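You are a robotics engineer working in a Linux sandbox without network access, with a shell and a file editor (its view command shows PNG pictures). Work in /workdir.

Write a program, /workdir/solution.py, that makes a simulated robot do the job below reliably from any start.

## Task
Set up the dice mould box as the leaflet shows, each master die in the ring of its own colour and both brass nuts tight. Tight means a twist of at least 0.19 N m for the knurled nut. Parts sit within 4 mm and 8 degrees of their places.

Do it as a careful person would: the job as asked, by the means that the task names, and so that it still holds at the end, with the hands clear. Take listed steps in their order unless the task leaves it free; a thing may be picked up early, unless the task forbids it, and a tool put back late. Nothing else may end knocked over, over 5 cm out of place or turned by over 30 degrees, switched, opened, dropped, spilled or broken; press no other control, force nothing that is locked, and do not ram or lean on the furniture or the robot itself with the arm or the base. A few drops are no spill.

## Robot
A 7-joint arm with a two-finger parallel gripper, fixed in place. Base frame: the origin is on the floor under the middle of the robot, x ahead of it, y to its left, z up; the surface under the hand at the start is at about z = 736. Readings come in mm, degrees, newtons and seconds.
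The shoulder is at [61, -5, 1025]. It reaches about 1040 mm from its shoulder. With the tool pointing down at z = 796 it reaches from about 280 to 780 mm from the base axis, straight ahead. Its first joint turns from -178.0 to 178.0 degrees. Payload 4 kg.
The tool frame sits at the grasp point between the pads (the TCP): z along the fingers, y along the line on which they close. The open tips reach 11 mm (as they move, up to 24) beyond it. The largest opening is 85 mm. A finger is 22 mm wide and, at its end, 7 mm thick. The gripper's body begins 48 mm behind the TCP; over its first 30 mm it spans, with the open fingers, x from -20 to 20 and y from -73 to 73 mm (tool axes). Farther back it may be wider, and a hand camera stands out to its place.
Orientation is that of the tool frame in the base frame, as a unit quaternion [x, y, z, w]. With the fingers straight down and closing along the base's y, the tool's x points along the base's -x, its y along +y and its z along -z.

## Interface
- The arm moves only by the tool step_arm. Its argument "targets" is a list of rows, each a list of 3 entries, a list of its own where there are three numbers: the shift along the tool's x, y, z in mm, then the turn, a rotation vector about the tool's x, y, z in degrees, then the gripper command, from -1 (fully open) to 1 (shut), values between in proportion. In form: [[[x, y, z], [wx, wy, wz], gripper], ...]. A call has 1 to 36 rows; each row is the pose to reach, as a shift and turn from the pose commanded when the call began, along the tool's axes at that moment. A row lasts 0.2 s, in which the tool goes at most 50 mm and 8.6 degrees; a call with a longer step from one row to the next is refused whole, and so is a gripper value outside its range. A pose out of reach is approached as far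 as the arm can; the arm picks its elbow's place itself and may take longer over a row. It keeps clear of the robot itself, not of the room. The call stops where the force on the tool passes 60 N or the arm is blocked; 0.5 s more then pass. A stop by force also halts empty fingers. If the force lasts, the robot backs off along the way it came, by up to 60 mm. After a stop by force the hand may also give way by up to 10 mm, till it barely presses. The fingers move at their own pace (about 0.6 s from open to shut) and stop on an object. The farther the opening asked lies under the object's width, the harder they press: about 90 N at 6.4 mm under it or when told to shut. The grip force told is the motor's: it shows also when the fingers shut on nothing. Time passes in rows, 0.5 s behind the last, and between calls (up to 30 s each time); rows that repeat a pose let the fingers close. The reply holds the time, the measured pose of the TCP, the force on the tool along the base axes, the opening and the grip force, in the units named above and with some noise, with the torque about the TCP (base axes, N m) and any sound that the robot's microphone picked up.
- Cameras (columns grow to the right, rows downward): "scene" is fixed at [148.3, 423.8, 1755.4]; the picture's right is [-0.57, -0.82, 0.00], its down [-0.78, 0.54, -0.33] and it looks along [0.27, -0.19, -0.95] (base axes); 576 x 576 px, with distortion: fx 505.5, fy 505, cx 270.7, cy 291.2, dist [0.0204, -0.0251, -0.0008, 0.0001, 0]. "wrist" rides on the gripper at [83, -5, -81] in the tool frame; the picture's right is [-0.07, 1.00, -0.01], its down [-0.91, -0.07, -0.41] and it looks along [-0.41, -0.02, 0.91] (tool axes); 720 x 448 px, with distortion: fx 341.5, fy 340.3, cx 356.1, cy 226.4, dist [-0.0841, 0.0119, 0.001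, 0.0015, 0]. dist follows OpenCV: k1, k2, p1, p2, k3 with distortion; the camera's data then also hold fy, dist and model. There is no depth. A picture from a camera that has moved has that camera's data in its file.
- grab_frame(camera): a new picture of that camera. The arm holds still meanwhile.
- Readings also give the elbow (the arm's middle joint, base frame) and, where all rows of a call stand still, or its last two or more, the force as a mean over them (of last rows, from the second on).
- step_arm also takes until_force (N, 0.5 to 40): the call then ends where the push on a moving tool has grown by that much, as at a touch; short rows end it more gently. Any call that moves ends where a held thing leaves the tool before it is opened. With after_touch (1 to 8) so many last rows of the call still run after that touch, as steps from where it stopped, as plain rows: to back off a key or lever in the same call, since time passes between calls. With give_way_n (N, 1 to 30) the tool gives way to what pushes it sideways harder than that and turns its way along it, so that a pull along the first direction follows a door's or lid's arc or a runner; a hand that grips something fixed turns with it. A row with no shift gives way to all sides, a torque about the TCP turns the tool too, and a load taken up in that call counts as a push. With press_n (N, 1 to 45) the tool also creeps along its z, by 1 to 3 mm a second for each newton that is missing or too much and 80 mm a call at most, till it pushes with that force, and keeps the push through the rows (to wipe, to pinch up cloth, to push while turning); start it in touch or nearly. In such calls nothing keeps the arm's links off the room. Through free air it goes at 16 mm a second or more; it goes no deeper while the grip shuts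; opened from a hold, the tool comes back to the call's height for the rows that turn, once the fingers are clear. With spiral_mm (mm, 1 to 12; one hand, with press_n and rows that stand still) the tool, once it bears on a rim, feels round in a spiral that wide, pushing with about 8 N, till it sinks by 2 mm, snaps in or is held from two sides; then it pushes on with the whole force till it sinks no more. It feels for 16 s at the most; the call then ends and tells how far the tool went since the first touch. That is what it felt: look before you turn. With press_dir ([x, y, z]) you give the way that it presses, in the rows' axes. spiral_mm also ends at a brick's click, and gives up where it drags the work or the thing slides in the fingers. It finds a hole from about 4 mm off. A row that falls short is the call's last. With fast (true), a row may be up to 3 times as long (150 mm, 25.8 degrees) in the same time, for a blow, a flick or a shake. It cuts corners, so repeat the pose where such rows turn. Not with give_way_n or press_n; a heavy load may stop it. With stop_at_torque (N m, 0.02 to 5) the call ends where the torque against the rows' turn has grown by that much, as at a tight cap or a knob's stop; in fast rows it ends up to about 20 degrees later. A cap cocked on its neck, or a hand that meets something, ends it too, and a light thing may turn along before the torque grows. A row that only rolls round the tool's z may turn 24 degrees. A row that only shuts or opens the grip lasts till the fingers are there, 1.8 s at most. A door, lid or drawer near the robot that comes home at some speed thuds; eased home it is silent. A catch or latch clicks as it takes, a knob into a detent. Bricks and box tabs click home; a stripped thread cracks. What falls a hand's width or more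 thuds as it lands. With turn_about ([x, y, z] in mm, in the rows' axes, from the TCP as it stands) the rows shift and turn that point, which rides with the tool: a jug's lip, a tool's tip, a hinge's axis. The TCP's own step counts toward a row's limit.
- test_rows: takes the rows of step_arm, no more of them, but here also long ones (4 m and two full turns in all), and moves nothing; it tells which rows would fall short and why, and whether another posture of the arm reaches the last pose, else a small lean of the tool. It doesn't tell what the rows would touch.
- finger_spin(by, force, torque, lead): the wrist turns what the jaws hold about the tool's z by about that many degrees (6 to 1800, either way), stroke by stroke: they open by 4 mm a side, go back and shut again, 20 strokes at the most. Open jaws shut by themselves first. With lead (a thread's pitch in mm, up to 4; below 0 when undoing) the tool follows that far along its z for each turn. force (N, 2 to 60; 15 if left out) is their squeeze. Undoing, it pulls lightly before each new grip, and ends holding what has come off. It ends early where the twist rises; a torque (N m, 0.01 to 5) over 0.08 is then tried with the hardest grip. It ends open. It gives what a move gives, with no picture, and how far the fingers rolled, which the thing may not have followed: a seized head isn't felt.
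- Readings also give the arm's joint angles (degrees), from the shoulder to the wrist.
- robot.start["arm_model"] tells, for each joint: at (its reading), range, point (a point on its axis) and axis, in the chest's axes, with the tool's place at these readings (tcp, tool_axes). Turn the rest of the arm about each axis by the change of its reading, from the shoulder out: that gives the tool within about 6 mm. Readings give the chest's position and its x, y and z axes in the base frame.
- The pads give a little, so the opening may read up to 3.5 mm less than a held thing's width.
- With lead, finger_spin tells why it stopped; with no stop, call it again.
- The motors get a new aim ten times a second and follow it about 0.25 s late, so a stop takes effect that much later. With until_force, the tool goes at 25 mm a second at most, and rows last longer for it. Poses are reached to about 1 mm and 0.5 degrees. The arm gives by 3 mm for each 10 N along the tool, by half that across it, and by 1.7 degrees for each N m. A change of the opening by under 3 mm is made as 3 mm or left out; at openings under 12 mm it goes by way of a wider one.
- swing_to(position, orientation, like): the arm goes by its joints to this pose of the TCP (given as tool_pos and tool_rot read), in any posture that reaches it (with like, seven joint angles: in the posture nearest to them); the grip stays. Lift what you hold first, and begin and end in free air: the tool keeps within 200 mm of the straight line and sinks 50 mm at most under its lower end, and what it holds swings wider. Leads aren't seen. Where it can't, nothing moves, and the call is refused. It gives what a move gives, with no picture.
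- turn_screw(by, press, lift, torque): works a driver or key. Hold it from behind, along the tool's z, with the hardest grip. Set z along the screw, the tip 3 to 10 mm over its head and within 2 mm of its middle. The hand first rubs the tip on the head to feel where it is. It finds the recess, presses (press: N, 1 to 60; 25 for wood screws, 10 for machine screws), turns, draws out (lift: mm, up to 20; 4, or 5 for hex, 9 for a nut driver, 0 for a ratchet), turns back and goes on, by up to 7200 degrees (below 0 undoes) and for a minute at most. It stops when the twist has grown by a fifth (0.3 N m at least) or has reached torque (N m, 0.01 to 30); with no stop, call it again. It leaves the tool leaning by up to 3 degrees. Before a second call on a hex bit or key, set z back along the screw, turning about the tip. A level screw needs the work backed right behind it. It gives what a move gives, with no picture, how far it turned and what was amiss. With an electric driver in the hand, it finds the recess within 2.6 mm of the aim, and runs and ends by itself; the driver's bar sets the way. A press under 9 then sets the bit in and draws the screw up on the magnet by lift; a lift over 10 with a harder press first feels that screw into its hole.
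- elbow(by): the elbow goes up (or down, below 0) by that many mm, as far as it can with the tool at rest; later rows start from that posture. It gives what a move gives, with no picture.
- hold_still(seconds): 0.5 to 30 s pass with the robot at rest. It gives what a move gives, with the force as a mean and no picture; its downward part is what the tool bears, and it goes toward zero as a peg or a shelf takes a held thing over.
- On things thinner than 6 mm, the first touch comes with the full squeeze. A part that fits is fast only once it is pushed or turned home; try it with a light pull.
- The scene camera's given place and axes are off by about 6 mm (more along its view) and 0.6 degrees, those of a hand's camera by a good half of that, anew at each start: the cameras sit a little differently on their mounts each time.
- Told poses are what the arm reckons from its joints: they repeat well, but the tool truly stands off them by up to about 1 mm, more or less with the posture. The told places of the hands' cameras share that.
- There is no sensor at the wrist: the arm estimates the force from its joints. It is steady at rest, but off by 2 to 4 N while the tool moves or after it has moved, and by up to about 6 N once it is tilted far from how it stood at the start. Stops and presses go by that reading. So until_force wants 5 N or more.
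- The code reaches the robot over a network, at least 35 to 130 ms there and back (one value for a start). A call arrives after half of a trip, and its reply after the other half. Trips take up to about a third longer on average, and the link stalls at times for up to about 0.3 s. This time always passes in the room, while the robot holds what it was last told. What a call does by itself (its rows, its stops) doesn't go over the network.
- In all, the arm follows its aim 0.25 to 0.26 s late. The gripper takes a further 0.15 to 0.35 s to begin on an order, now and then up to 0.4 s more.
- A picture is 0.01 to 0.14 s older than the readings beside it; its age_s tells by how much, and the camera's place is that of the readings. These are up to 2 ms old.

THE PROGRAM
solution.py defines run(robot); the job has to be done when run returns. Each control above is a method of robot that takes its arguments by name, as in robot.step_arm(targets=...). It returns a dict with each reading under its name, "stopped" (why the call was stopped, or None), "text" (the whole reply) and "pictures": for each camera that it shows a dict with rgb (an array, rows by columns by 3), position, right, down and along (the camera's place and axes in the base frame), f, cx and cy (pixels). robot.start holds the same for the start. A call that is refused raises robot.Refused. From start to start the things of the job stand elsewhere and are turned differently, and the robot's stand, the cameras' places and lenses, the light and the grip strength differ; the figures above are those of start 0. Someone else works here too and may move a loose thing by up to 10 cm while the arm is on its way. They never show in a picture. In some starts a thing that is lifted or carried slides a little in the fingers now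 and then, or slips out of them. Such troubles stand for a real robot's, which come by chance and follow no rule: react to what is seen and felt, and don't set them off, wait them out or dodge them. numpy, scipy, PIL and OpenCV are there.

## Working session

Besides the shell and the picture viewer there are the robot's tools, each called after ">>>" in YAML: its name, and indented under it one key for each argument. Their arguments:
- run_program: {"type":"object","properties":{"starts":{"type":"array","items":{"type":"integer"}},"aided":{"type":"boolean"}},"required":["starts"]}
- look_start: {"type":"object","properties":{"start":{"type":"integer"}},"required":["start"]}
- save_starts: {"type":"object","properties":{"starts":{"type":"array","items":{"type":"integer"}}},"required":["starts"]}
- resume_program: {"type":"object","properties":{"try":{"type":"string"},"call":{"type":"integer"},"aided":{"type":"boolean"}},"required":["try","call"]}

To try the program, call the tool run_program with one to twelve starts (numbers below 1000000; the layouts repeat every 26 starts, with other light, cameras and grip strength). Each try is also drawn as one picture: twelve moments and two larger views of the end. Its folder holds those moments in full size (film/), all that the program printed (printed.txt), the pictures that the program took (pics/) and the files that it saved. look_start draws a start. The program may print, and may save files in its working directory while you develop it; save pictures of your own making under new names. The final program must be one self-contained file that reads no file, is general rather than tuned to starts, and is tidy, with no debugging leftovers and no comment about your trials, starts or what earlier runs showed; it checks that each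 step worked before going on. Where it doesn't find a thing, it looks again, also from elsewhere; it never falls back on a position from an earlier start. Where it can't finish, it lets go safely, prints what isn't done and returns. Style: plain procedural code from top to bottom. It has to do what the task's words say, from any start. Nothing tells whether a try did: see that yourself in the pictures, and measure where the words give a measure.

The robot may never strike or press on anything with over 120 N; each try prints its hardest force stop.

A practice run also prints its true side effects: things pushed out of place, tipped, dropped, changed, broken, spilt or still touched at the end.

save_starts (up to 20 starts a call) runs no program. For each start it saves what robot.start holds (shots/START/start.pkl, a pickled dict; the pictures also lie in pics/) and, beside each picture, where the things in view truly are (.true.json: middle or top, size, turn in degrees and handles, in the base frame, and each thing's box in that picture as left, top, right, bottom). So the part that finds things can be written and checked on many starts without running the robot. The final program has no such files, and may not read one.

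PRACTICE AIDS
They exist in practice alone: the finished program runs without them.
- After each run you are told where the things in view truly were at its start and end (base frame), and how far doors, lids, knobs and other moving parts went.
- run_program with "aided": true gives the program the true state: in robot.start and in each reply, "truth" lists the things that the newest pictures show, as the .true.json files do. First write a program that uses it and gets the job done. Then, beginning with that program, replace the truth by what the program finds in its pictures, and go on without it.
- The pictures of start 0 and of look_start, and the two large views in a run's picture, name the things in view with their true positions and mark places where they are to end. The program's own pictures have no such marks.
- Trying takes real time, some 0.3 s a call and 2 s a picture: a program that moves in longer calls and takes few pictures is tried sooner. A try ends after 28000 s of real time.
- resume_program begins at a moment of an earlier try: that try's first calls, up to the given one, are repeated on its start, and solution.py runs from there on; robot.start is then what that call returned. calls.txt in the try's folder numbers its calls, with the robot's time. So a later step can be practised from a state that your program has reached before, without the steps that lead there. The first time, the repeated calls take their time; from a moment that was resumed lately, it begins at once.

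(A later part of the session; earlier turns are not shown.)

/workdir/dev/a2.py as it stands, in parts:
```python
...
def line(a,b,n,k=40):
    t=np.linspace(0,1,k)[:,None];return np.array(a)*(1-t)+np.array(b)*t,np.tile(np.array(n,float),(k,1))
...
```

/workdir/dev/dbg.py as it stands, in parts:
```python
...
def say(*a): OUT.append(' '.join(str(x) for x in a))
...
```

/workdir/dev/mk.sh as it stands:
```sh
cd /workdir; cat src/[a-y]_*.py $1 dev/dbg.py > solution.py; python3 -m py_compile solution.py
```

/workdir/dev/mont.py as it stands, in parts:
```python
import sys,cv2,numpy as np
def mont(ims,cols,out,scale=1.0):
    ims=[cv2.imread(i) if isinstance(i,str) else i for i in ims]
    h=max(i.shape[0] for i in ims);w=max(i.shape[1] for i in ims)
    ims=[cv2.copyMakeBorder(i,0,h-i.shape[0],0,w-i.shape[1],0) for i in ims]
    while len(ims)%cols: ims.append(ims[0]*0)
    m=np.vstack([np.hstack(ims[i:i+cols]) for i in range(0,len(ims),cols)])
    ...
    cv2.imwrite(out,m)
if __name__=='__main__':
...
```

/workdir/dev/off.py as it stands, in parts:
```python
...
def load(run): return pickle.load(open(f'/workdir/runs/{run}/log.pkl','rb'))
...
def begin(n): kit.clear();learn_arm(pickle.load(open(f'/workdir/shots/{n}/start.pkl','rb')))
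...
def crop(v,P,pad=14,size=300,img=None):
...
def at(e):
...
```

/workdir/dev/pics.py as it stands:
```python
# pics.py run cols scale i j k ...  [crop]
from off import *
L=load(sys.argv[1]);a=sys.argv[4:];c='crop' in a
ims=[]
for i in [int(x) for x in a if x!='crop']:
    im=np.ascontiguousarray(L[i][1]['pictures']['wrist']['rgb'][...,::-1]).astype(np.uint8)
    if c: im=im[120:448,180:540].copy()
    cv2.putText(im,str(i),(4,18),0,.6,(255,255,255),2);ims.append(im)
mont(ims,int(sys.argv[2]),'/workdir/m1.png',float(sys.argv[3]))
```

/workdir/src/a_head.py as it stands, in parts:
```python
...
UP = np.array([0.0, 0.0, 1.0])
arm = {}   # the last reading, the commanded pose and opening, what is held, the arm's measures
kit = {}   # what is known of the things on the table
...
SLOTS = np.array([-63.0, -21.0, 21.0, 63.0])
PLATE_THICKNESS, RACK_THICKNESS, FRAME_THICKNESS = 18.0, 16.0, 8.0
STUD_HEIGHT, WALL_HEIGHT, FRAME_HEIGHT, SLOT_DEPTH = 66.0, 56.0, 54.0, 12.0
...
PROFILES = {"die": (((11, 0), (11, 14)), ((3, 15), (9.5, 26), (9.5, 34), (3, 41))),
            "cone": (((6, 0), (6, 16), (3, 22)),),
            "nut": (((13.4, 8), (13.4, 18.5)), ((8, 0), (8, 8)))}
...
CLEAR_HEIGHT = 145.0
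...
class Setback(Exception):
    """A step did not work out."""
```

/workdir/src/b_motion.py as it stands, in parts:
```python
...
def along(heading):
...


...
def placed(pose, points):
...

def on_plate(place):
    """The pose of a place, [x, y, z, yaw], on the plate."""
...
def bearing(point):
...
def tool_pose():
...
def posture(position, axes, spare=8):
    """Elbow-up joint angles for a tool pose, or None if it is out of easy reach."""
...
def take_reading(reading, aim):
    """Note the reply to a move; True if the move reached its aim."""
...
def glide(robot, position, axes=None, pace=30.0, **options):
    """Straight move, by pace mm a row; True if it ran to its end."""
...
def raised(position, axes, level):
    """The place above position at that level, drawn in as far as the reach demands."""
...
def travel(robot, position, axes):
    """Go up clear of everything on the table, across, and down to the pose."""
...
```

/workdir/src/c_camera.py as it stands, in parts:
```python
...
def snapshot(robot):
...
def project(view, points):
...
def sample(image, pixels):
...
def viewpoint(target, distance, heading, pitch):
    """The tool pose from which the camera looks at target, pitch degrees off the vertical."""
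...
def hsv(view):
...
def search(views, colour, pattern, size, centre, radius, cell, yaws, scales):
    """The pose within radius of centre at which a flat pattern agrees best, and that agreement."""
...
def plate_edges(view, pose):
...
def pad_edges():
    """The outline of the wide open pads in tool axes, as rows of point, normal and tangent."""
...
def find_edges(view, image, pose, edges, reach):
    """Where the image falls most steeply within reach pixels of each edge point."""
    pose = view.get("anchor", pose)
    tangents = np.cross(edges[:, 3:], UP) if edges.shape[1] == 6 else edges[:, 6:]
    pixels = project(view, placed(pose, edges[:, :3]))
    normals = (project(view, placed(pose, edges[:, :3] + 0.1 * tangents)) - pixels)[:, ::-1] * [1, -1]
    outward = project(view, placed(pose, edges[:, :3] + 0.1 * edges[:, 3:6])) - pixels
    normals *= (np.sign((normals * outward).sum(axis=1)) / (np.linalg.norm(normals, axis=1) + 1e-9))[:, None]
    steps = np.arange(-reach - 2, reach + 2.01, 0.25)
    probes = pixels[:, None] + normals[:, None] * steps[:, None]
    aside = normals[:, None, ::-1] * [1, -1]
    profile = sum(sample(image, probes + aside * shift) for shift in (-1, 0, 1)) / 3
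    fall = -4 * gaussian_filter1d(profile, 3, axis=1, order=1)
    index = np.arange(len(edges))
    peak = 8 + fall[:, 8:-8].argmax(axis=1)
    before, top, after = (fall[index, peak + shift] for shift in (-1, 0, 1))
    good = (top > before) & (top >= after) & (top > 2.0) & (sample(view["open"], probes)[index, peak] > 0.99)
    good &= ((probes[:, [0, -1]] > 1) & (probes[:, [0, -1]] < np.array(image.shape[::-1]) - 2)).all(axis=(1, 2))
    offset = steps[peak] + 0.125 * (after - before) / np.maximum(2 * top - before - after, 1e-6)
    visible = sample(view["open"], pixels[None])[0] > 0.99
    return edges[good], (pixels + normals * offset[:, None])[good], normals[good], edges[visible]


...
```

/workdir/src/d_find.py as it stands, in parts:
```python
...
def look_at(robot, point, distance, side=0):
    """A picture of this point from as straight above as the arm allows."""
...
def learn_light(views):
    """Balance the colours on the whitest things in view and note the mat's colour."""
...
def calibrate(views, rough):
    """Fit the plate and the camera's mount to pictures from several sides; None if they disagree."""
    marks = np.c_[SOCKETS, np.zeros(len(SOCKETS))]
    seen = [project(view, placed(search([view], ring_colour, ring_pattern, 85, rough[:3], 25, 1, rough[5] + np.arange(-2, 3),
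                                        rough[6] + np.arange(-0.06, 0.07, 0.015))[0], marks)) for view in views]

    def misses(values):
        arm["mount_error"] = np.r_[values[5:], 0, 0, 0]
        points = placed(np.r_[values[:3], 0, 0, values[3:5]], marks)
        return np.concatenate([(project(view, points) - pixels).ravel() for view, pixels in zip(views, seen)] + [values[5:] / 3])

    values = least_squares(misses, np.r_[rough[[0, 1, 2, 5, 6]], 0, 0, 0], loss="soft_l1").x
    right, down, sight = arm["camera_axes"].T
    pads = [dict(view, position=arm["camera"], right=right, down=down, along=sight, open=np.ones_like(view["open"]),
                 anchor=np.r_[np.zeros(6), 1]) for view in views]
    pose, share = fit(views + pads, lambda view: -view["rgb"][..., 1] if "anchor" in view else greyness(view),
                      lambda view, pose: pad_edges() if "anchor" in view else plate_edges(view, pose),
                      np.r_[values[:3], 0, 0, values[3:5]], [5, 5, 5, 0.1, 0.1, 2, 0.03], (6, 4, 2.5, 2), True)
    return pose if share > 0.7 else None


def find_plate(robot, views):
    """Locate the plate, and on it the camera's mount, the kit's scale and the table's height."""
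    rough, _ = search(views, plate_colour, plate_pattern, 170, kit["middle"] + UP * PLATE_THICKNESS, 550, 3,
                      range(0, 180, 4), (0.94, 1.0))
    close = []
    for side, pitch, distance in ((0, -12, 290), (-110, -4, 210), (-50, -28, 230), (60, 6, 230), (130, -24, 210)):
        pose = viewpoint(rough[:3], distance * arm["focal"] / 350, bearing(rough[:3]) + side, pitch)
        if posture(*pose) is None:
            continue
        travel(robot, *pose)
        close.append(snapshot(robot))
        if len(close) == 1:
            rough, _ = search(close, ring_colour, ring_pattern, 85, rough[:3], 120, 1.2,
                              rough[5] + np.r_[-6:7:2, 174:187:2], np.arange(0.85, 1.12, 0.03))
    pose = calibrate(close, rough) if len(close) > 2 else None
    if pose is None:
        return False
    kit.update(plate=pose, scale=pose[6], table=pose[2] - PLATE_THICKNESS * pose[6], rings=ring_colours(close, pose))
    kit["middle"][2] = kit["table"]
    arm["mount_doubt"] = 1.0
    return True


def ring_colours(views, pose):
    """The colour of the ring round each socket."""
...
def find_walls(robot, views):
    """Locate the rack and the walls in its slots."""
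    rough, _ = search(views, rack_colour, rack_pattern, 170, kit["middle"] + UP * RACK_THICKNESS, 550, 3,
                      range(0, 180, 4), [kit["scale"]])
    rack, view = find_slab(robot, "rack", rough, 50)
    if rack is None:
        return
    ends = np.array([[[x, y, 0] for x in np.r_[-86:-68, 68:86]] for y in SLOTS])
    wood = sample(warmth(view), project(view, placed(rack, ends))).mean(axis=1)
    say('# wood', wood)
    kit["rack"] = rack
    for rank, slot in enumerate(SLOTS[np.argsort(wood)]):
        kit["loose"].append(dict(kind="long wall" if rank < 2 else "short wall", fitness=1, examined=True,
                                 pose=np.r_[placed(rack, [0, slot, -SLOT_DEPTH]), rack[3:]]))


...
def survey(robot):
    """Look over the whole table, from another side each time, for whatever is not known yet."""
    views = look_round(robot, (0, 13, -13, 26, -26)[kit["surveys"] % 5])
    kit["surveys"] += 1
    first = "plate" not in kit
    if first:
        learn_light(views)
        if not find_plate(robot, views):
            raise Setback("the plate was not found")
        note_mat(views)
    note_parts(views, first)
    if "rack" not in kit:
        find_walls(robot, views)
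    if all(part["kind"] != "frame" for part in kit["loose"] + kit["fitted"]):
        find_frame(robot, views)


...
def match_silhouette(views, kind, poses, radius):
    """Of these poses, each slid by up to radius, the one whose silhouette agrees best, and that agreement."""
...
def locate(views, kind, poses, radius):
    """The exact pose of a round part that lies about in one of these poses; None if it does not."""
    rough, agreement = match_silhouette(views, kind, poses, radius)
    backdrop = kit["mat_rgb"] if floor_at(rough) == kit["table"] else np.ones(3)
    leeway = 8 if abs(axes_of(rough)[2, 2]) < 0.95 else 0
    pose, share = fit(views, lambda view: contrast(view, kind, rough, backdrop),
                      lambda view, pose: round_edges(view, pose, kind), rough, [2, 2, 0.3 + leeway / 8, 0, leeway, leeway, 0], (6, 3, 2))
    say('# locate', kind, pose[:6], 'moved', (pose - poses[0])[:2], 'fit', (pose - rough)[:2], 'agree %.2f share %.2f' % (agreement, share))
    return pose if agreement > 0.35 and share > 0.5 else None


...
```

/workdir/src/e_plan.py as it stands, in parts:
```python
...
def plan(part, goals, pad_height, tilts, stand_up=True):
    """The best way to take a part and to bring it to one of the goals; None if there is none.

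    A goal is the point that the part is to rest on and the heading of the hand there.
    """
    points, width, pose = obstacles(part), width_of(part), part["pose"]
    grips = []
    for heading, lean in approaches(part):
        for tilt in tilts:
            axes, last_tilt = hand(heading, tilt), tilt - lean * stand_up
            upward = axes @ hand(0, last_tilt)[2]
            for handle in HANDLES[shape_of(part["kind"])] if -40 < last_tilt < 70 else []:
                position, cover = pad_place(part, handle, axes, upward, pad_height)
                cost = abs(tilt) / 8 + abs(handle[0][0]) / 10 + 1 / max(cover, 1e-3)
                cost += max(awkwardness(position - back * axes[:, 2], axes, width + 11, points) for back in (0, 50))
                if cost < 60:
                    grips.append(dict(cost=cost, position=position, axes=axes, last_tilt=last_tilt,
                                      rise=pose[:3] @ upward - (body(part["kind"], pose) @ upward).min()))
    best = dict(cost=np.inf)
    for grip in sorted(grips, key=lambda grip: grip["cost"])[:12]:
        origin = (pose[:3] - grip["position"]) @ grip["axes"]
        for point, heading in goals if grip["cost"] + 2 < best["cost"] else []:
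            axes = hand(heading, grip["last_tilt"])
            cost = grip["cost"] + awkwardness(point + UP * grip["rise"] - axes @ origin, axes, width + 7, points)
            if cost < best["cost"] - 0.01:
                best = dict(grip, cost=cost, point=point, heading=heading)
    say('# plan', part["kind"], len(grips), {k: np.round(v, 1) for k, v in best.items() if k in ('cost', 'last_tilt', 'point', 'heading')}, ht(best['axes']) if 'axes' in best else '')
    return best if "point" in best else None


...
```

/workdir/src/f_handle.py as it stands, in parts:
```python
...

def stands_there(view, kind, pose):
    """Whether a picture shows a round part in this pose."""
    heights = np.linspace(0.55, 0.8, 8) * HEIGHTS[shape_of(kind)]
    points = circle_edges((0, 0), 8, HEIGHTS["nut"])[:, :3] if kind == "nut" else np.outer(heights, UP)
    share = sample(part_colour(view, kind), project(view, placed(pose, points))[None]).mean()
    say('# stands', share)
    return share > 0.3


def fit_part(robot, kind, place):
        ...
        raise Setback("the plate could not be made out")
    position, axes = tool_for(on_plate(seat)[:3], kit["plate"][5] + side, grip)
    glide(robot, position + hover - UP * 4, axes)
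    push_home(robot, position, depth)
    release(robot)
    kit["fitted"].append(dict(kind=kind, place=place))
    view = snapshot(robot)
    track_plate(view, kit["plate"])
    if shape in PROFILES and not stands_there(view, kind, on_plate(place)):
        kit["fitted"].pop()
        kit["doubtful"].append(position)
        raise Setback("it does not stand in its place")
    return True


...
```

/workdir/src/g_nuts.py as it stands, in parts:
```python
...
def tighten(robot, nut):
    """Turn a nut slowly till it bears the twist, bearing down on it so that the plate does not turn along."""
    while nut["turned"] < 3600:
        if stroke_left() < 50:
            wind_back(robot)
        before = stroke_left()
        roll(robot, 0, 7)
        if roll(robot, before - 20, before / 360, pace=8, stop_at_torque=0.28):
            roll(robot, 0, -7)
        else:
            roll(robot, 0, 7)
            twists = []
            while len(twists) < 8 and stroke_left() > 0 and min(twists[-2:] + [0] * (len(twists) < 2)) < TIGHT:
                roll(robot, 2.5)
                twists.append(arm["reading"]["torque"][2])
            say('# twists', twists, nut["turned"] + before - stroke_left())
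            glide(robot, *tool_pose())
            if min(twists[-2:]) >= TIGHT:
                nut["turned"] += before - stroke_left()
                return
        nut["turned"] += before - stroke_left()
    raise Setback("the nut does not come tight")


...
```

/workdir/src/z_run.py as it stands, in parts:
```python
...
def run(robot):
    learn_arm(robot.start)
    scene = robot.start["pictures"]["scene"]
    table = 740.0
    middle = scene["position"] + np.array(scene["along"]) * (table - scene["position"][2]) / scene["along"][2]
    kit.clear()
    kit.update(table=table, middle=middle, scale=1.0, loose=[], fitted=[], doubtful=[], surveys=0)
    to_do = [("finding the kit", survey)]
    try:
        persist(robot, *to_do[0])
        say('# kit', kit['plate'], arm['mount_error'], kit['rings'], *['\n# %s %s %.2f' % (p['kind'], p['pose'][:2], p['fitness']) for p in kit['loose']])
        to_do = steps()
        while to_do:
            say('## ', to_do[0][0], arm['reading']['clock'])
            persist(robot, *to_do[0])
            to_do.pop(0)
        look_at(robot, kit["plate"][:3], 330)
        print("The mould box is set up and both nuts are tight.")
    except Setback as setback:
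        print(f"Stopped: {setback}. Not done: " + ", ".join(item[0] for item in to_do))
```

```bash
cd /workdir && sed -i 's/return edges\[good\], (pixels + normals \* offset\[:, None\])\[good\], normals\[good\], edges\[visible\]/return edges[good, :6], (pixels + normals * offset[:, None])[good], normals[good], edges[visible, :6]/' src/c_camera.py; head -12 runs/016_start3/trace.txt | cut -c1-130; cat > dev/t4.py <<'E'
from off import *
L=load('016_start3');V=[at(e) for e in L[:3]]
for e in L[:4]: print(e[0],e[2]['joint angles'],posture(*e[3]['aim'],2))
for side in (-39,-13,13,39):
    heading = bearing(kit["middle"]) + side
    target = np.r_[(arm["shoulder"] + along(heading) * 560)[:2], kit["table"]]
    t=viewpoint(target, 1.7 * arm["focal"], heading, 9);print(t[0],posture(*t,2))
for n in range(0,26,2):
    begin(n);print(n,np.round(arm['reading']['joint angles']),np.round(arm['reading']['tool_pos']))
E
python3 dev/t4.py
```

```text
1 swing survey/look_round  t 6.9 p 449.3 -166.1 1347.9 h -25.5 34.1 0.0 F 0.5 -0.3 -0.4 T 0.06 0.11 -0.13 w 85.1 0.1
2 PIC 0 survey/look_round
3 swing survey/look_round  t 8.9 p 482.5 22.5 1347.4 h 0.4 34.2 -0.1 F -0.1 -0.8 -1.4 T -0.04 0.03 -0.11 w 85.1 0.0
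4 PIC 1 survey/look_round
5 swing survey/look_round  t 11.5 p 430.8 205.3 1347.8 h 26.2 34.2 0.1 F -0.1 0.7 -0.5 T -0.17 0.28 -0.19 w 85.1 0.0
6 PIC 2 survey/look_round
# SETBACK finding the kit it found no way there; nothing moved
7 step_ let_go/set_jaws/roll  t 12.5 p 429.5 204.8 1347.7 h 26.7 34.2 0.1 F -0.3 0.6 -0.8 T -0.12 0.21 -0.16 w 85.1 0.0
8 step_ let_go  t 13.6 p 429.6 204.9 1367.4 h 26.7 34.2 0.1 F 0.3 -0.5 -1.1 T -0.01 0.24 -0.04 w 85.1 0.1
9 swing survey/look_round  t 16.4 p 449.4 -165.7 1347.9 h -25.1 34.2 -0.1 F 0.7 -0.6 -0.4 T 0.12 0.12 -0.2 w 85.1 0.0
10 PIC 3 survey/look_round
11 swing survey/look_round  t 18.4 p 482.5 23.1 1347.0 h 0.6 34.3 -0.1 F 0.5 -0.8 -1.2 T 0.06 0.25 -0.21 w 85.1 0.1
survey/look_round [-16.2, -3.1, 5.0, 62.7, 2.7, 86.3, -3.6] [-21.3   -2.98   0.    62.67   2.33  86.23  -3.59]
survey/look_round [-4.0, -2.9, -7.7, 62.6, 1.4, 86.1, -3.0] [ 4.7  -2.98  0.   62.67  2.33 86.23 -3.59]
survey/look_round [21.3, -2.7, -8.4, 62.4, 1.7, 86.2, -3.2] [30.7  -2.98  0.   62.67  2.33 86.23 -3.59]
survey/look_round [-16.0, -3.1, 5.4, 62.7, 2.3, 86.3, -3.2] [-21.3   -2.98   0.    62.67   2.33  86.23  -3.59]
[ 449.51 -165.35 1347.59] [-21.3   -2.98   0.    62.67   2.33  86.23  -3.59]
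[ 482.58   22.09 1347.59] [ 4.7  -2.98  0.   62.67  2.33 86.23 -3.59]
[ 430.14  205.06 1347.59] [30.7  -2.98  0.   62.67  2.33 86.23 -3.59]
[ 302.79  346.52 1347.59] [56.7  -2.98  0.   62.67  2.33 86.23 -3.59]
0 [  13.   29.   42.   82.  -20.   77. -149.] [ 532. -111. 1005.]
2 [ -65.   18.    1.   90.   -0.   72. -114.] [ 238. -394. 1018.]
4 [-38.  24. -63.  90.  22.  79. 153.] [ 458.   36. 1046.]
6 [-48.  46. -97.  90.  46.  95. 133.] [ 460.    2. 1042.]
8 [ -16.   27.   31.   72.  -13.   85. -135.] [ 470. -273. 1061.]
10 [ 62.  17.   0.  87.   0.  76. 118.] [ 258.  381. 1041.]
12 [ 54.  15.   1.  80.  -0.  85. 127.] [ 308.  341. 1095.]
14 [  54.   33.   94.   89.  -33.   93. -141.] [ 457.  -10. 1080.]
16 [  -0.   28.   40.   77.  -18.   81. -140.] [ 505. -200. 1033.]
18 [ 64.  16.  -0.  82.   0.  82. 116.] [ 248.  383. 1074.]
20 [ 47.  15.  -0.  88.   0.  77. 132.] [ 340.  309. 1049.]
22 [ -34.   15.   24.   78.   -6.   88. -123.] [ 325. -326. 1110.]
24 [ 31.  20.  -9.  75.   3.  85. 140.] [ 421.  277. 1082.]
```

```bash
cd /workdir && cat > dev/ed.py <<'E'
def rep(f,a,b):
    p='/workdir/src/'+f;s=open(p).read()
    assert s.count(a)==1,(s.count(a),a)
    open(p,'w').write(s.replace(a,b))
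def fun(f,name,text):
    """replace a top-level function (empty text removes it)"""
    import re
    p='/workdir/src/'+f;s=open(p).read();i=s.index('\ndef '+name+'(')+1
    m=re.search(r'\n\n\n(?=\S)',s[i:]);j=i+m.end() if m else len(s)
    open(p,'w').write(s[:i]+(text.strip('\n')+('\n\n\n' if m else '\n') if text else '')+s[j:] if m or text else s[:i].rstrip('\n')+'\n')
E
cd dev; python3 - <<'E'
from ed import *
fun('d_find.py','look_round','''
def look_round(robot, shift):
    """Pictures of the whole work area, along a near and a far arc."""
    views = []
    for side, reach, pitch in ((-36, 440, 0), (0, 440, 0), (36, 440, 0), (42, 720, 14), (14, 720, 14), (-14, 720, 14), (-42, 720, 14)):
        heading = bearing(kit["middle"]) + side + shift
        target = np.r_[(arm["shoulder"] + along(heading) * (reach + shift))[:2], kit["table"]]
        travel(robot, *viewpoint(target, 1.25 * arm["focal"], heading, pitch))
        views.append(snapshot(robot))
    return views
''')
fun('b_motion.py','swing','''
def swing(robot, position, axes):
    """Move by the joints into the elbow-up posture, or else in a straight line."""
    joints = posture(position, axes, 2)
    try:
        return joints is not None and take_reading(robot.swing_to(
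            position=position.tolist(), orientation=Rotation.from_matrix(axes).as_quat().tolist(), like=joints.tolist()), (position, axes))
    except robot.Refused:
        say('# REFUSED swing', joints)
        return glide(robot, position, axes)
''')
E
cd ..; cat > dev/sum.py <<'E'
# short report of runs: sum.py prefix [v]
import sys,glob,re,numpy as np
for d in sorted(glob.glob(f'/workdir/runs/{sys.argv[1]}*')):
    try: T=open(d+'/trace.txt').read().split('\n')
    except FileNotFoundError: continue
    print('==',d.split('/')[-1]);stp='';last=''
    def nums(l): return [float(x) for x in re.findall(r'-?\d+\.?\d*(?:e-?\d+)?',l)]
    def col(p,i): return [nums(l)[i] for l in T if l.startswith(p)] or [np.nan]
    for l in T:
        if l.startswith('## '): stp=l[4:].replace('fitting ','')
        if l[:1].isdigit(): last=l.split()[0]
        if l.startswith(('# SETBACK','# REFUSED','# twists','# NOTE')): print(' ',last,re.sub(r' +',' ',l[2:170]))
        elif 'heard' in l or 'spiral' in l or 'press_n' in l or ('stopped' in l and 'as much as was asked' not in l and 'torque grew' not in l):
            print(' ',last,stp,l.split()[2],re.sub(r'; the commanded.*','',l[l.index(' w '):])[:140])
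    print('  plate share min %.2f agree min %.2f share min %.2f stands min %.2f'%(min(col('# plate',-1)),min(col('# locate',-2)),min(col('# locate',-1)),min(col('# stands',0))),'short',*col('# short',0))
E
sh dev/mk.sh src/z_run.py
```

```text
(no output)
```

>>> run_program:
  starts: [3]

```text
start 3: the program ran to its end; ended at 378 s after 252 calls; force stops 0; side effects: none; picture: runs/017_start3/film.png
truly, at the start (base frame, mm): mould plate middle [560.0, 144.0, 783.0], turned -82.0 degrees; four-sided master die middle [769.0, 355.0, 758.0], turned -81.0 degrees; six-sided master die middle [471.0, 306.0, 763.0], turned 34.0 degrees; eight-sided master die middle [363.0, 394.0, 762.0], turned 101.0 degrees; ten-sided master die middle [474.0, 518.0, 761.0], turned -60.0 degrees; percentile master die middle [693.0, 289.0, 761.0], turned -122.0 degrees; twelve-sided master die middle [553.0, 326.0, 762.0], turned 139.0 degrees; twenty-sided master die middle [329.0, 111.0, 762.0], turned 48.0 degrees; register cone middle [393.0, 259.0, 752.0], turned 166.0 degrees; register cone middle [398.0, 482.0, 752.0], turned 154.0 degrees; register cone middle [657.0, 445.0, 752.0], turned -135.0 degrees; register cone middle [629.0, 333.0, 752.0], turned -174.0 degrees; short mould wall middle [552.0, -142.0, 773.0], turned -84.0 degrees; short mould wall middle [595.0, -137.0, 773.0], turned -84.0 degrees; long mould wall middle [637.0, -132.0, 773.0], turned -84.0 degrees; long mould wall middle [680.0, -128.0, 773.0], turned -84.0 degrees
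truly, at the end (base frame, mm): mould plate middle [560.0, 144.0, 783.0], turned -82.0 degrees; four-sided master die middle [769.0, 355.0, 758.0], turned -81.0 degrees; six-sided master die middle [471.0, 306.0, 763.0], turned 34.0 degrees; eight-sided master die middle [363.0, 394.0, 762.0], turned 101.0 degrees; ten-sided master die middle [474.0, 518.0, 761.0], turned -60.0 degrees; percentile master die middle [693.0, 289.0, 761.0], turned -122.0 degrees; twelve-sided master die middle [553.0, 326.0, 762.0], turned 139.0 degrees; twenty-sided master die middle [584.0, 111.0, 775.0], turned 35.0 degrees; register cone middle [393.0, 259.0, 752.0], turned 166.0 degrees; register cone middle [398.0, 482.0, 752.0], turned 154.0 degrees; register cone middle [657.0, 445.0, 752.0], turned -135.0 degrees; register cone middle [629.0, 333.0, 752.0], turned -174.0 degrees; short mould wall middle [552.0, -142.0, 773.0], turned -84.0 degrees; short mould wall middle [595.0, -137.0, 773.0], turned -84.0 degrees; long mould wall middle [637.0, -132.0, 773.0], turned -84.0 degrees; long mould wall middle [680.0, -128.0, 773.0], turned -84.0 degrees
finding the kit: the plate was not found
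finding the kit: the plate was not found
fitting the purple die: it does not stand in its place
fitting the purple die: it was not found
fitting the purple die: it was not found
fitting the purple die: it was not found
fitting the purple die: it was not found
fitting the purple die: it was not found
fitting the purple die: it was not found
fitting the purple die: it was not found
fitting the purple die: it was not found
fitting the purple die: it was not found
Stopped: fitting the purple die failed again and again. Not done: fitting the purple die, fitting the blue die, fitting the pink die, fitting the green die, fitting the yellow die, fitting the orange die, fitting the red die, fitting a cone, fitting a cone, fitting a cone, fitting a cone, fitting a long wall, fitting a long wall, fitting a short wall, fitting a short wall, fitting a frame, fitting a nut, fitting a nut, running the first nut down, running the second nut down, tightening the first nut, tightening the second nut, checking the first nut
real 270
```

```bash
cd /workdir; python3 dev/sum.py 017
```

```text
== 017_start3
  24 SETBACK finding the kit the plate was not found
  50 SETBACK finding the kit the plate was not found
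  98 the purple die 162.0 push_home  w 22.1 55.0 the tool went since the first touch: [-0.7, 1.1, -4.7] stopped in row 6: it sank and bears again, or is held from two sides
  101 SETBACK fitting the purple die it does not stand in its place
  120 SETBACK fitting the purple die it was not found
  122 REFUSED swing [-45.34 -9.86 0. 97.98 1.44 66.77 -3.38]
  136 SETBACK fitting the purple die it was not found
  152 SETBACK fitting the purple die it was not found
  168 SETBACK fitting the purple die it was not found
  184 SETBACK fitting the purple die it was not found
  200 SETBACK fitting the purple die it was not found
  202 REFUSED swing [-45.34 -9.86 0. 97.98 1.44 66.77 -3.38]
  216 SETBACK fitting the purple die it was not found
  232 SETBACK fitting the purple die it was not found
  248 SETBACK fitting the purple die it was not found
  plate share min 0.97 agree min 0.60 share min 0.82 stands min 0.28 short 552.35 595.01 4.6
```

```bash
cd /workdir; grep '^#' runs/017_start3/trace.txt | head -40 | tr -s ' ' | cut -c1-170; grep PIC runs/017_start3/trace.txt | sed -n '8,12p;36,44p' | tr '\n' ';'; python3 dev/pics.py 017_start3 3 0.6 1 4 7 8 9 10 38 40 41
```

```text
# SETBACK finding the kit the plate was not found
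# SETBACK finding the kit the plate was not found
# rack [ 616.35 -134.26 756.65 0. 0. 96.45 1.02] 0.9431818181818182
# wood [ 9.54 -43.34 36.5 34.8 ]
# frame [753.28 120.8 748.52 0. 0. 98.14 1.02] 0.9935897435897436
# kit [559.85 143.91 758.85 0.06 -0. 278.43 1.02] [-0.93 2.12 -5.5 -0.14 -0.01 -0.1 ] ['purple', 'blue', 'pink', 'green', 'yellow', 'orange', 'red'] 
# orange [470.88 305.58] 1.97 
# yellow [363.48 394.19] 1.97 
# green [474.7 519.06] 1.96 
# blue [553.84 325.97] 1.95 
# cone [394.12 259.31] 1.93 
# cone [398.59 482.35] 1.92 
# pink [692.23 288.36] 1.92 
# cone [656.92 445.02] 1.91 
# cone [629.49 333.62] 1.86 
# nut [694.14 472.05] 1.86 
# red [767.49 354.09] 1.85 
# nut [625.24 525.26] 1.85 
# purple [328.17 110.84] 1.83 
# long wall [ 637.68 -131.84] 1.00 
# long wall [ 680.34 -127.02] 1.00 
# short wall [ 552.35 -141.49] 1.00 
# short wall [ 595.01 -136.67] 1.00 
# frame [753.28 120.8 ] 1.00
## fitting the purple die 162.0
# plan purple 21 {'cost': np.float64(3.1), 'last_tilt': np.int64(0), 'point': array([584.5, 110.4, 752.7]), 'heading': np.float64(368.4)} [22.46 0. 0. ]
# locate purple [328.02 110.6 740.43 0. 0. 0. ] moved [-0.16 -0.25] fit [1.24 0.45] agree 0.60 share 0.82
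# hold [-0.01 0.02 0.71] 0.83
# plate [0.07 0.02 0.12 0.02] 0.97
# short 4.6 [-0.23 -0.37]
# plate [-0.25 0.04 0.01 0.01] 0.97
# stands 0.28427452
# SETBACK fitting the purple die it does not stand in its place
# SETBACK fitting the purple die it was not found
# REFUSED swing [-45.34 -9.86 0. 97.98 1.44 66.77 -3.38]
# SETBACK fitting the purple die it was not found
# SETBACK fitting the purple die it was not found
# SETBACK fitting the purple die it was not found
# SETBACK fitting the purple die it was not found
# SETBACK fitting the purple die it was not found
16 PIC 7 survey/find_plate;18 PIC 8 survey/find_plate;20 PIC 9 survey/find_plate;22 PIC 10 survey/find_plate;24 PIC 11 survey/find_plate;76 PIC 35 survey/find_plate;78 PIC 36 survey/find_walls/find_slab/look_at;80 PIC 37 survey/find_frame/find_slab/look_at;84 PIC 38 take;88 PIC 39 take;94 PIC 40 ;101 PIC 41 ;106 PIC 42 choose/look_at;108 PIC 43 choose/survey/look_round;
```

View /workdir/m1.png

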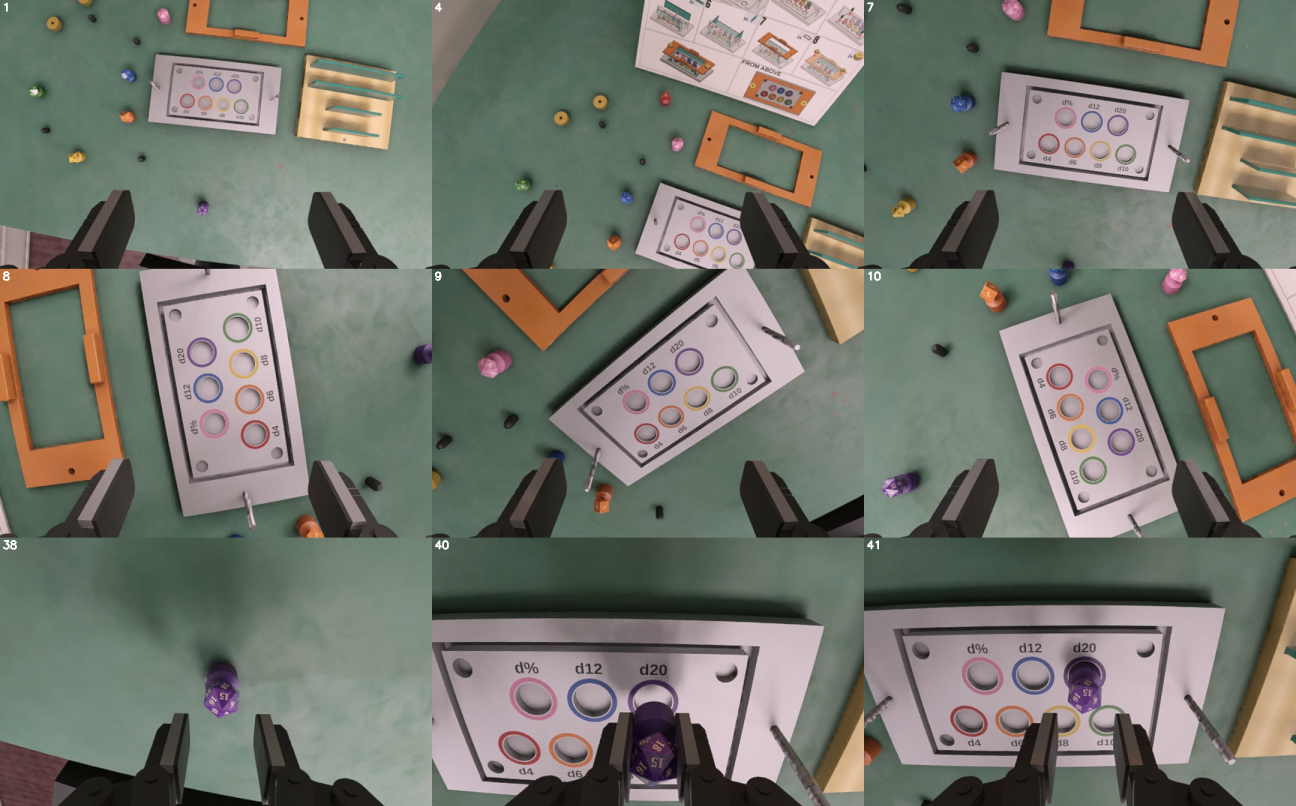

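```bash
cd /workdir; cat > dev/t6.py <<'E'
from off import *
L=load('017_start3')
_fit=fit
def fit(*a,**k):
    r=_fit(*a,**k);print('   fit',r[0],round(r[1],2),arm['mount_error']);return r
for b in (0,12,24):
    V=[at(e) for e in L[b:b+7]];close=[at(e) for e in L[b+7:b+12]]
    if b==0:
        for v in V:v['rgb']*=arm['balance']
    rough, sc = search(V, plate_colour, plate_pattern, 170, kit["middle"] + UP * PLATE_THICKNESS, 550, 3,range(0, 180, 4), (0.94, 1.0));print(rough,sc)
    rough, sc = search(close[:1], ring_colour, ring_pattern, 85, rough[:3], 120, 1.2,rough[5] + np.r_[-6:7:2, 174:187:2], np.arange(0.85, 1.12, 0.03));print(rough,sc)
    p=calibrate(close,rough)
    fit(close,greyness,plate_edges,L[-1][4]['plate'],[5,5,5,.1,.1,2,.03],(6,4,2.5,2),True)
v=at(L[41]);P=placed(on_plate([36,19,-6,0]),np.outer(np.linspace(.55,.8,8)*42,UP));print([sample(c,project(v,P)[None]) for c in hsv(v)])
ims=[crop(v,P,40,400)]
v=at(L[33]);p,R=tool_pose()
for sl in (slice(0,20),slice(20,40)): E=pad_edges();ims.append(crop(v,np.r_[E[sl,:3],E[40:][sl,:3]]@R.T+p,25,400))
ims.append(crop(v,placed(kit['plate'],[e[:3] for e in plate_edges(v,kit['plate']) if e[0]>40]),10,400))
mont(ims,4,'m1.png')
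E
python3 dev/t6.py
```

```text
[562.34 143.32 758.     0.     0.   100.     1.  ] 0.6659402847290039
[559.94 161.32 758.     0.     0.    98.     1.  ] 0.3798755407333374
   fit [559.81 143.89 758.6    0.03   0.02 278.36   1.02] 0.98 [-1.55  1.84 -4.58 -0.19  0.1  -0.03]
[559.34 143.32 758.     0.     0.   100.     1.  ] 0.7304496765136719
[555.74 162.52 758.     0.     0.    98.     1.03] 0.390011191368103
   fit [559.8  143.93 758.7    0.07  -0.01 278.41   1.02] 0.98 [-0.82  2.51 -4.08 -0.08 -0.01 -0.09]
[559.34 143.32 758.     0.     0.   100.     1.  ] 0.7174701690673828
[559.34 143.32 758.     0.     0.   278.     1.03] 0.38212063908576965
   fit [559.84 143.91 758.72   0.04  -0.   278.15   1.02] 0.97 [-1.04  1.67 -3.99 -0.21  0.01  0.19]
[array([[270.5 , 278.55, 300.16, 298.01, 301.47, 307.22, 311.34, 276.83]], dtype=float32), array([[0.44, 0.31, 0.15, 0.24, 0.13, 0.16, 0.1 , 0.36]], dtype=float32), array([[113.97, 115.28, 123.72,  97.51, 128.79, 113.9 , 144.  , 107.92]], dtype=float32)]Traceback (most recent call last):
  File "/workdir/dev/t6.py", line 18, in <module>
    ims.append(crop(v,placed(kit['plate'],[e[:3] for e in plate_edges(v,kit['plate']) if e[0]>40]),10,400))
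                             ~~~^^^^^^^^^
KeyError: 'plate'
```

View /workdir/m1.png

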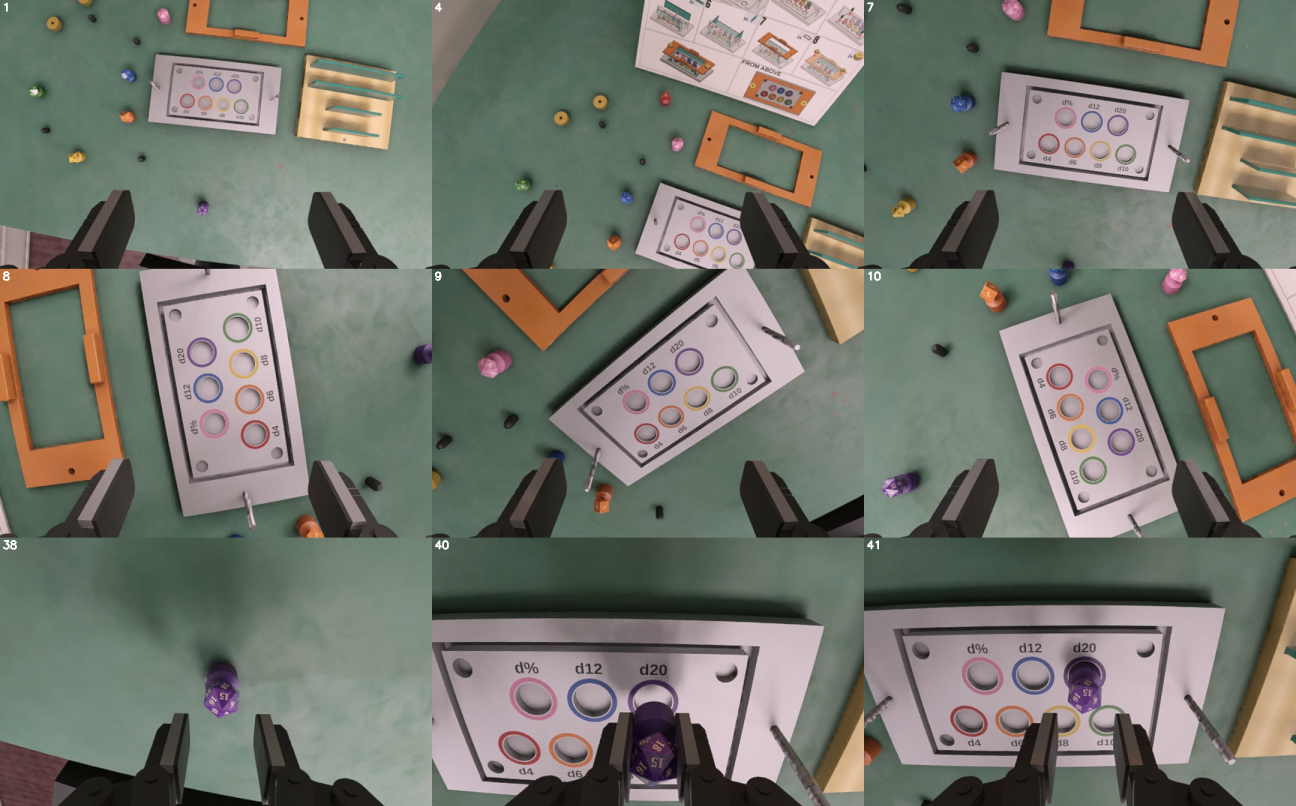

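```bash
cd /workdir/dev; python3 - <<'E'
from ed import *
fun('d_find.py','find_plate','''
def find_plate(robot, views):
    """Locate the plate, and on it the camera's mount, the kit's scale and the table's height."""
    rough, _ = search(views, plate_colour, plate_pattern, 170, kit["middle"] + UP * PLATE_THICKNESS, 550, 3,
                      range(0, 180, 4), (0.94, 1.0))
    close = [look_at(robot, rough[:3], 290)]
    scales = np.arange(0.85, 1.12, 0.025)
    rough, _ = search(close, plate_colour, plate_pattern, 170, rough[:3], 120, 2.5, rough[5] + np.arange(-30, 31, 2), scales)
    rough, _ = search(close, ring_colour, ring_pattern, 85, rough[:3], 7, 1, rough[5] + np.r_[-3:4, 177:184], scales)
    for side, pitch, distance in ((-140, -10, 190), (-80, -4, 210), (-30, -28, 200), (60, 6, 230), (130, -24, 210)):
        tool = viewpoint(rough[:3], distance * arm["focal"] / 330, bearing(rough) + side, pitch)
        if posture(*tool) is not None:
            travel(robot, raised(*tool, kit["table"] + CLEAR_HEIGHT - 20), tool[1])
            close.append(snapshot(robot))
    pose = calibrate(close, rough) if len(close) > 2 else None
    if pose is None:
        arm["mount_error"] = np.zeros(6)
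        raise Setback("the plate was not found")
    kit.update(plate=pose, scale=pose[6], table=pose[2] - PLATE_THICKNESS * pose[6], rings=ring_colours(close, pose))
    kit["middle"][2] = kit["table"]
    arm["mount_doubt"] = 1.0
''')
rep('d_find.py','''        if not find_plate(robot, views):
            raise Setback("the plate was not found")
''','''        find_plate(robot, views)
''')
rep('d_find.py','rough[:3], 25, 1, rough[5]','rough[:3], 20, 1, rough[5]')
rep('d_find.py','(-36, 440, 0), (0, 440, 0), (36, 440, 0)','(-36, 440, -8), (0, 440, -8), (36, 440, -8)')
rep('d_find.py','''    ends = np.array([[[x, y, 0] for x in np.r_[-86:-68, 68:86]] for y in SLOTS])''','''    ends = np.array([[[x, y, z] for x in np.r_[-84:-66, 66:84] for z in (0, WALL_HEIGHT - SLOT_DEPTH)] for y in SLOTS])''')
fun('f_handle.py','stands_there','''
def stands_there(view, kind, place):
    """Whether a picture shows a round part in its place on the plate."""
    _, agreement = match_silhouette([view], kind, [on_plate(place)], 3)
    say('# stands %.2f' % agreement)
    return agreement > 0.1
''')
rep('f_handle.py','''    if shape in PROFILES and not stands_there(view, kind, on_plate(place)):''','''    if shape in PROFILES and not stands_there(view, kind, place) and \\
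            not stands_there(look_at(robot, on_plate(place)[:3], 260, 50), kind, place):''')
rep('e_plan.py',"{k: np.round(v, 1) for k, v in best.items() if k in ('cost', 'last_tilt', 'point', 'heading')}","*[np.round(v, 1) for k, v in best.items() if k in ('cost', 'last_tilt', 'point', 'heading')]")
rep('z_run.py',"'\\n# %s %s %.2f'","'\\n#  %s %s %.2f'")
E
cd ..; sh dev/mk.sh src/z_run.py; cat > dev/t6.py <<'E'
import off
from off import *
for run,b,n in (('017_start3',0,7),('017_start3',12,7),('016_start0',0,4),('016_start6',0,4)):
    L=load(run);V=[at(e) for e in L[b:b+n]];learn_light(V);it=iter(L[b+n:b+n+5]+L[b+n:b+n+1])
    off.travel=lambda*a:None
    class R:
        def grab_frame(s,camera):
            e=next(it);arm['reading']=e[2];return e[1]
    t=time.time();find_plate(R(),V);print(kit['plate'],arm['mount_error'],time.time()-t)
L=load('017_start3');v=at(L[41]);stands_there(v,'purple',[36,19,-6,0]);stands_there(v,'blue',[0,19,-6,0]);stands_there(v,'cone',[77,39,-6,0])
E
python3 dev/t6.py
```

```text
[559.87 143.89 758.78   0.02   0.03 278.47   1.02] [-1.02  2.09 -5.49 -0.16  0.01 -0.15] 2.954983949661255
[559.8  143.83 758.66   0.07  -0.01 278.41   1.02] [-0.99  2.2  -5.5  -0.13  0.02 -0.09] 2.924604892730713
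[487.98 134.48 753.73  -0.     0.04   8.52   0.94] [-5.7  -0.06 -5.61 -0.09  0.5  -0.29] 2.8864126205444336
[574.22 179.09 748.23  -0.11  -0.   275.09   0.93] [ 0.35 -0.67 -2.   -0.24  0.02 -0.1 ] 2.883496046066284
# stands 0.60
# stands -0.15
# stands 0.27
```

>>> run_program:
  starts: [3]

```text
start 3: the program ran to its end; ended at 1047 s after 592 calls; force stops 0; side effects: none; picture: runs/018_start3/film.png
truly, at the start (base frame, mm): mould plate middle [560.0, 144.0, 783.0], turned -82.0 degrees; four-sided master die middle [769.0, 355.0, 758.0], turned -81.0 degrees; six-sided master die middle [471.0, 306.0, 763.0], turned 34.0 degrees; eight-sided master die middle [363.0, 394.0, 762.0], turned 101.0 degrees; ten-sided master die middle [474.0, 518.0, 761.0], turned -60.0 degrees; percentile master die middle [693.0, 289.0, 761.0], turned -122.0 degrees; twelve-sided master die middle [553.0, 326.0, 762.0], turned 139.0 degrees; twenty-sided master die middle [329.0, 111.0, 762.0], turned 48.0 degrees; register cone middle [393.0, 259.0, 752.0], turned 166.0 degrees; register cone middle [398.0, 482.0, 752.0], turned 154.0 degrees; register cone middle [657.0, 445.0, 752.0], turned -135.0 degrees; register cone middle [629.0, 333.0, 752.0], turned -174.0 degrees; short mould wall middle [552.0, -142.0, 773.0], turned -84.0 degrees; short mould wall middle [595.0, -137.0, 773.0], turned -84.0 degrees; long mould wall middle [637.0, -132.0, 773.0], turned -84.0 degrees; long mould wall middle [680.0, -128.0, 773.0], turned -84.0 degrees
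truly, at the end (base frame, mm): mould plate middle [560.0, 144.0, 783.0], turned -82.0 degrees; four-sided master die middle [532.0, 194.0, 770.0], turned -160.0 degrees; six-sided master die middle [537.0, 159.0, 775.0], turned 96.0 degrees; eight-sided master die middle [542.0, 122.0, 774.0], turned 147.0 degrees; ten-sided master die middle [547.0, 86.0, 773.0], turned -117.0 degrees; percentile master die middle [574.0, 183.0, 773.0], turned -78.0 degrees; twelve-sided master die middle [578.0, 147.0, 774.0], turned 174.0 degrees; twenty-sided master die middle [584.0, 110.0, 775.0], turned 35.0 degrees; short mould wall middle [547.0, 235.0, 777.0], turned 8.0 degrees; long mould wall middle [612.0, 152.0, 777.0], turned 98.0 degrees; clamp frame middle [560.0, 143.0, 816.0], turned 98.0 degrees; knurled nut middle [626.0, 526.0, 750.0], turned 114.0 degrees; knurled nut middle [586.0, 418.0, 750.0], turned -16.0 degrees; leaflet middle [938.0, 262.0, 873.0], turned -80.0 degrees
fitting the red die: it is not where it was seen
fitting a nut: it is not where it was seen
fitting a nut: it is not where it was seen
fitting a nut: it is not where it was seen
fitting a nut: it is not where it was seen
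fitting a nut: it is not where it was seen
fitting a nut: it is not where it was seen
fitting a nut: it is not where it was seen
fitting a nut: it is not where it was seen
fitting a nut: it is not where it was seen
Stopped: fitting a nut failed again and again. Not done: fitting a nut, fitting a nut, running the first nut down, running the second nut down, tightening the first nut, tightening the second nut, checking the first nut
real 717
```

```bash
cd /workdir; python3 dev/sum.py 018
```

```text
== 018_start3
  48 the purple die 63.9 push_home  w 22.1 54.5 the tool went since the first touch: [-1.9, -0.6, 0.2] stopped in row 6: it sank and bears again, or is held from two sides
  70 the blue die 101.7 push_home  w 22.3 54.5 the tool went since the first touch: [-0.9, -0.7, -5.2] stopped in row 6: it sank and bears again, or is held from two sides
  92 the pink die 133.4 push_home  w 22.3 53.8 the tool went since the first touch: [-1.1, -0.7, -5.4] stopped in row 6: it sank and bears again, or is held from two sides
  114 the green die 165.1 push_home  w 22.3 45.7 the tool went since the first touch: [-1.0, -1.2, -4.9] stopped in row 6: it sank and bears again, or is held from two sides
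  136 the yellow die 201.3 push_home  w 22.3 54.2 the tool went since the first touch: [-0.7, -1.5, 0.2] stopped in row 6: it sank and bears again, or is held from two sides
  181 SETBACK fitting the red die it is not where it was seen
  438 SETBACK fitting a nut it is not where it was seen
  457 SETBACK fitting a nut it is not where it was seen
  476 SETBACK fitting a nut it is not where it was seen
  495 SETBACK fitting a nut it is not where it was seen
  514 SETBACK fitting a nut it is not where it was seen
  533 SETBACK fitting a nut it is not where it was seen
  552 SETBACK fitting a nut it is not where it was seen
  571 SETBACK fitting a nut it is not where it was seen
  590 SETBACK fitting a nut it is not where it was seen
  plate share min 0.85 agree min 0.35 share min 0.03 stands min 0.53 short 4.3 5.1 5.1 4.8 4.6 -0.1 0.4 -0.2 -0.4 -0.0 -0.1 0.1 -0.0 -0.1 -0.9 -1.8
```

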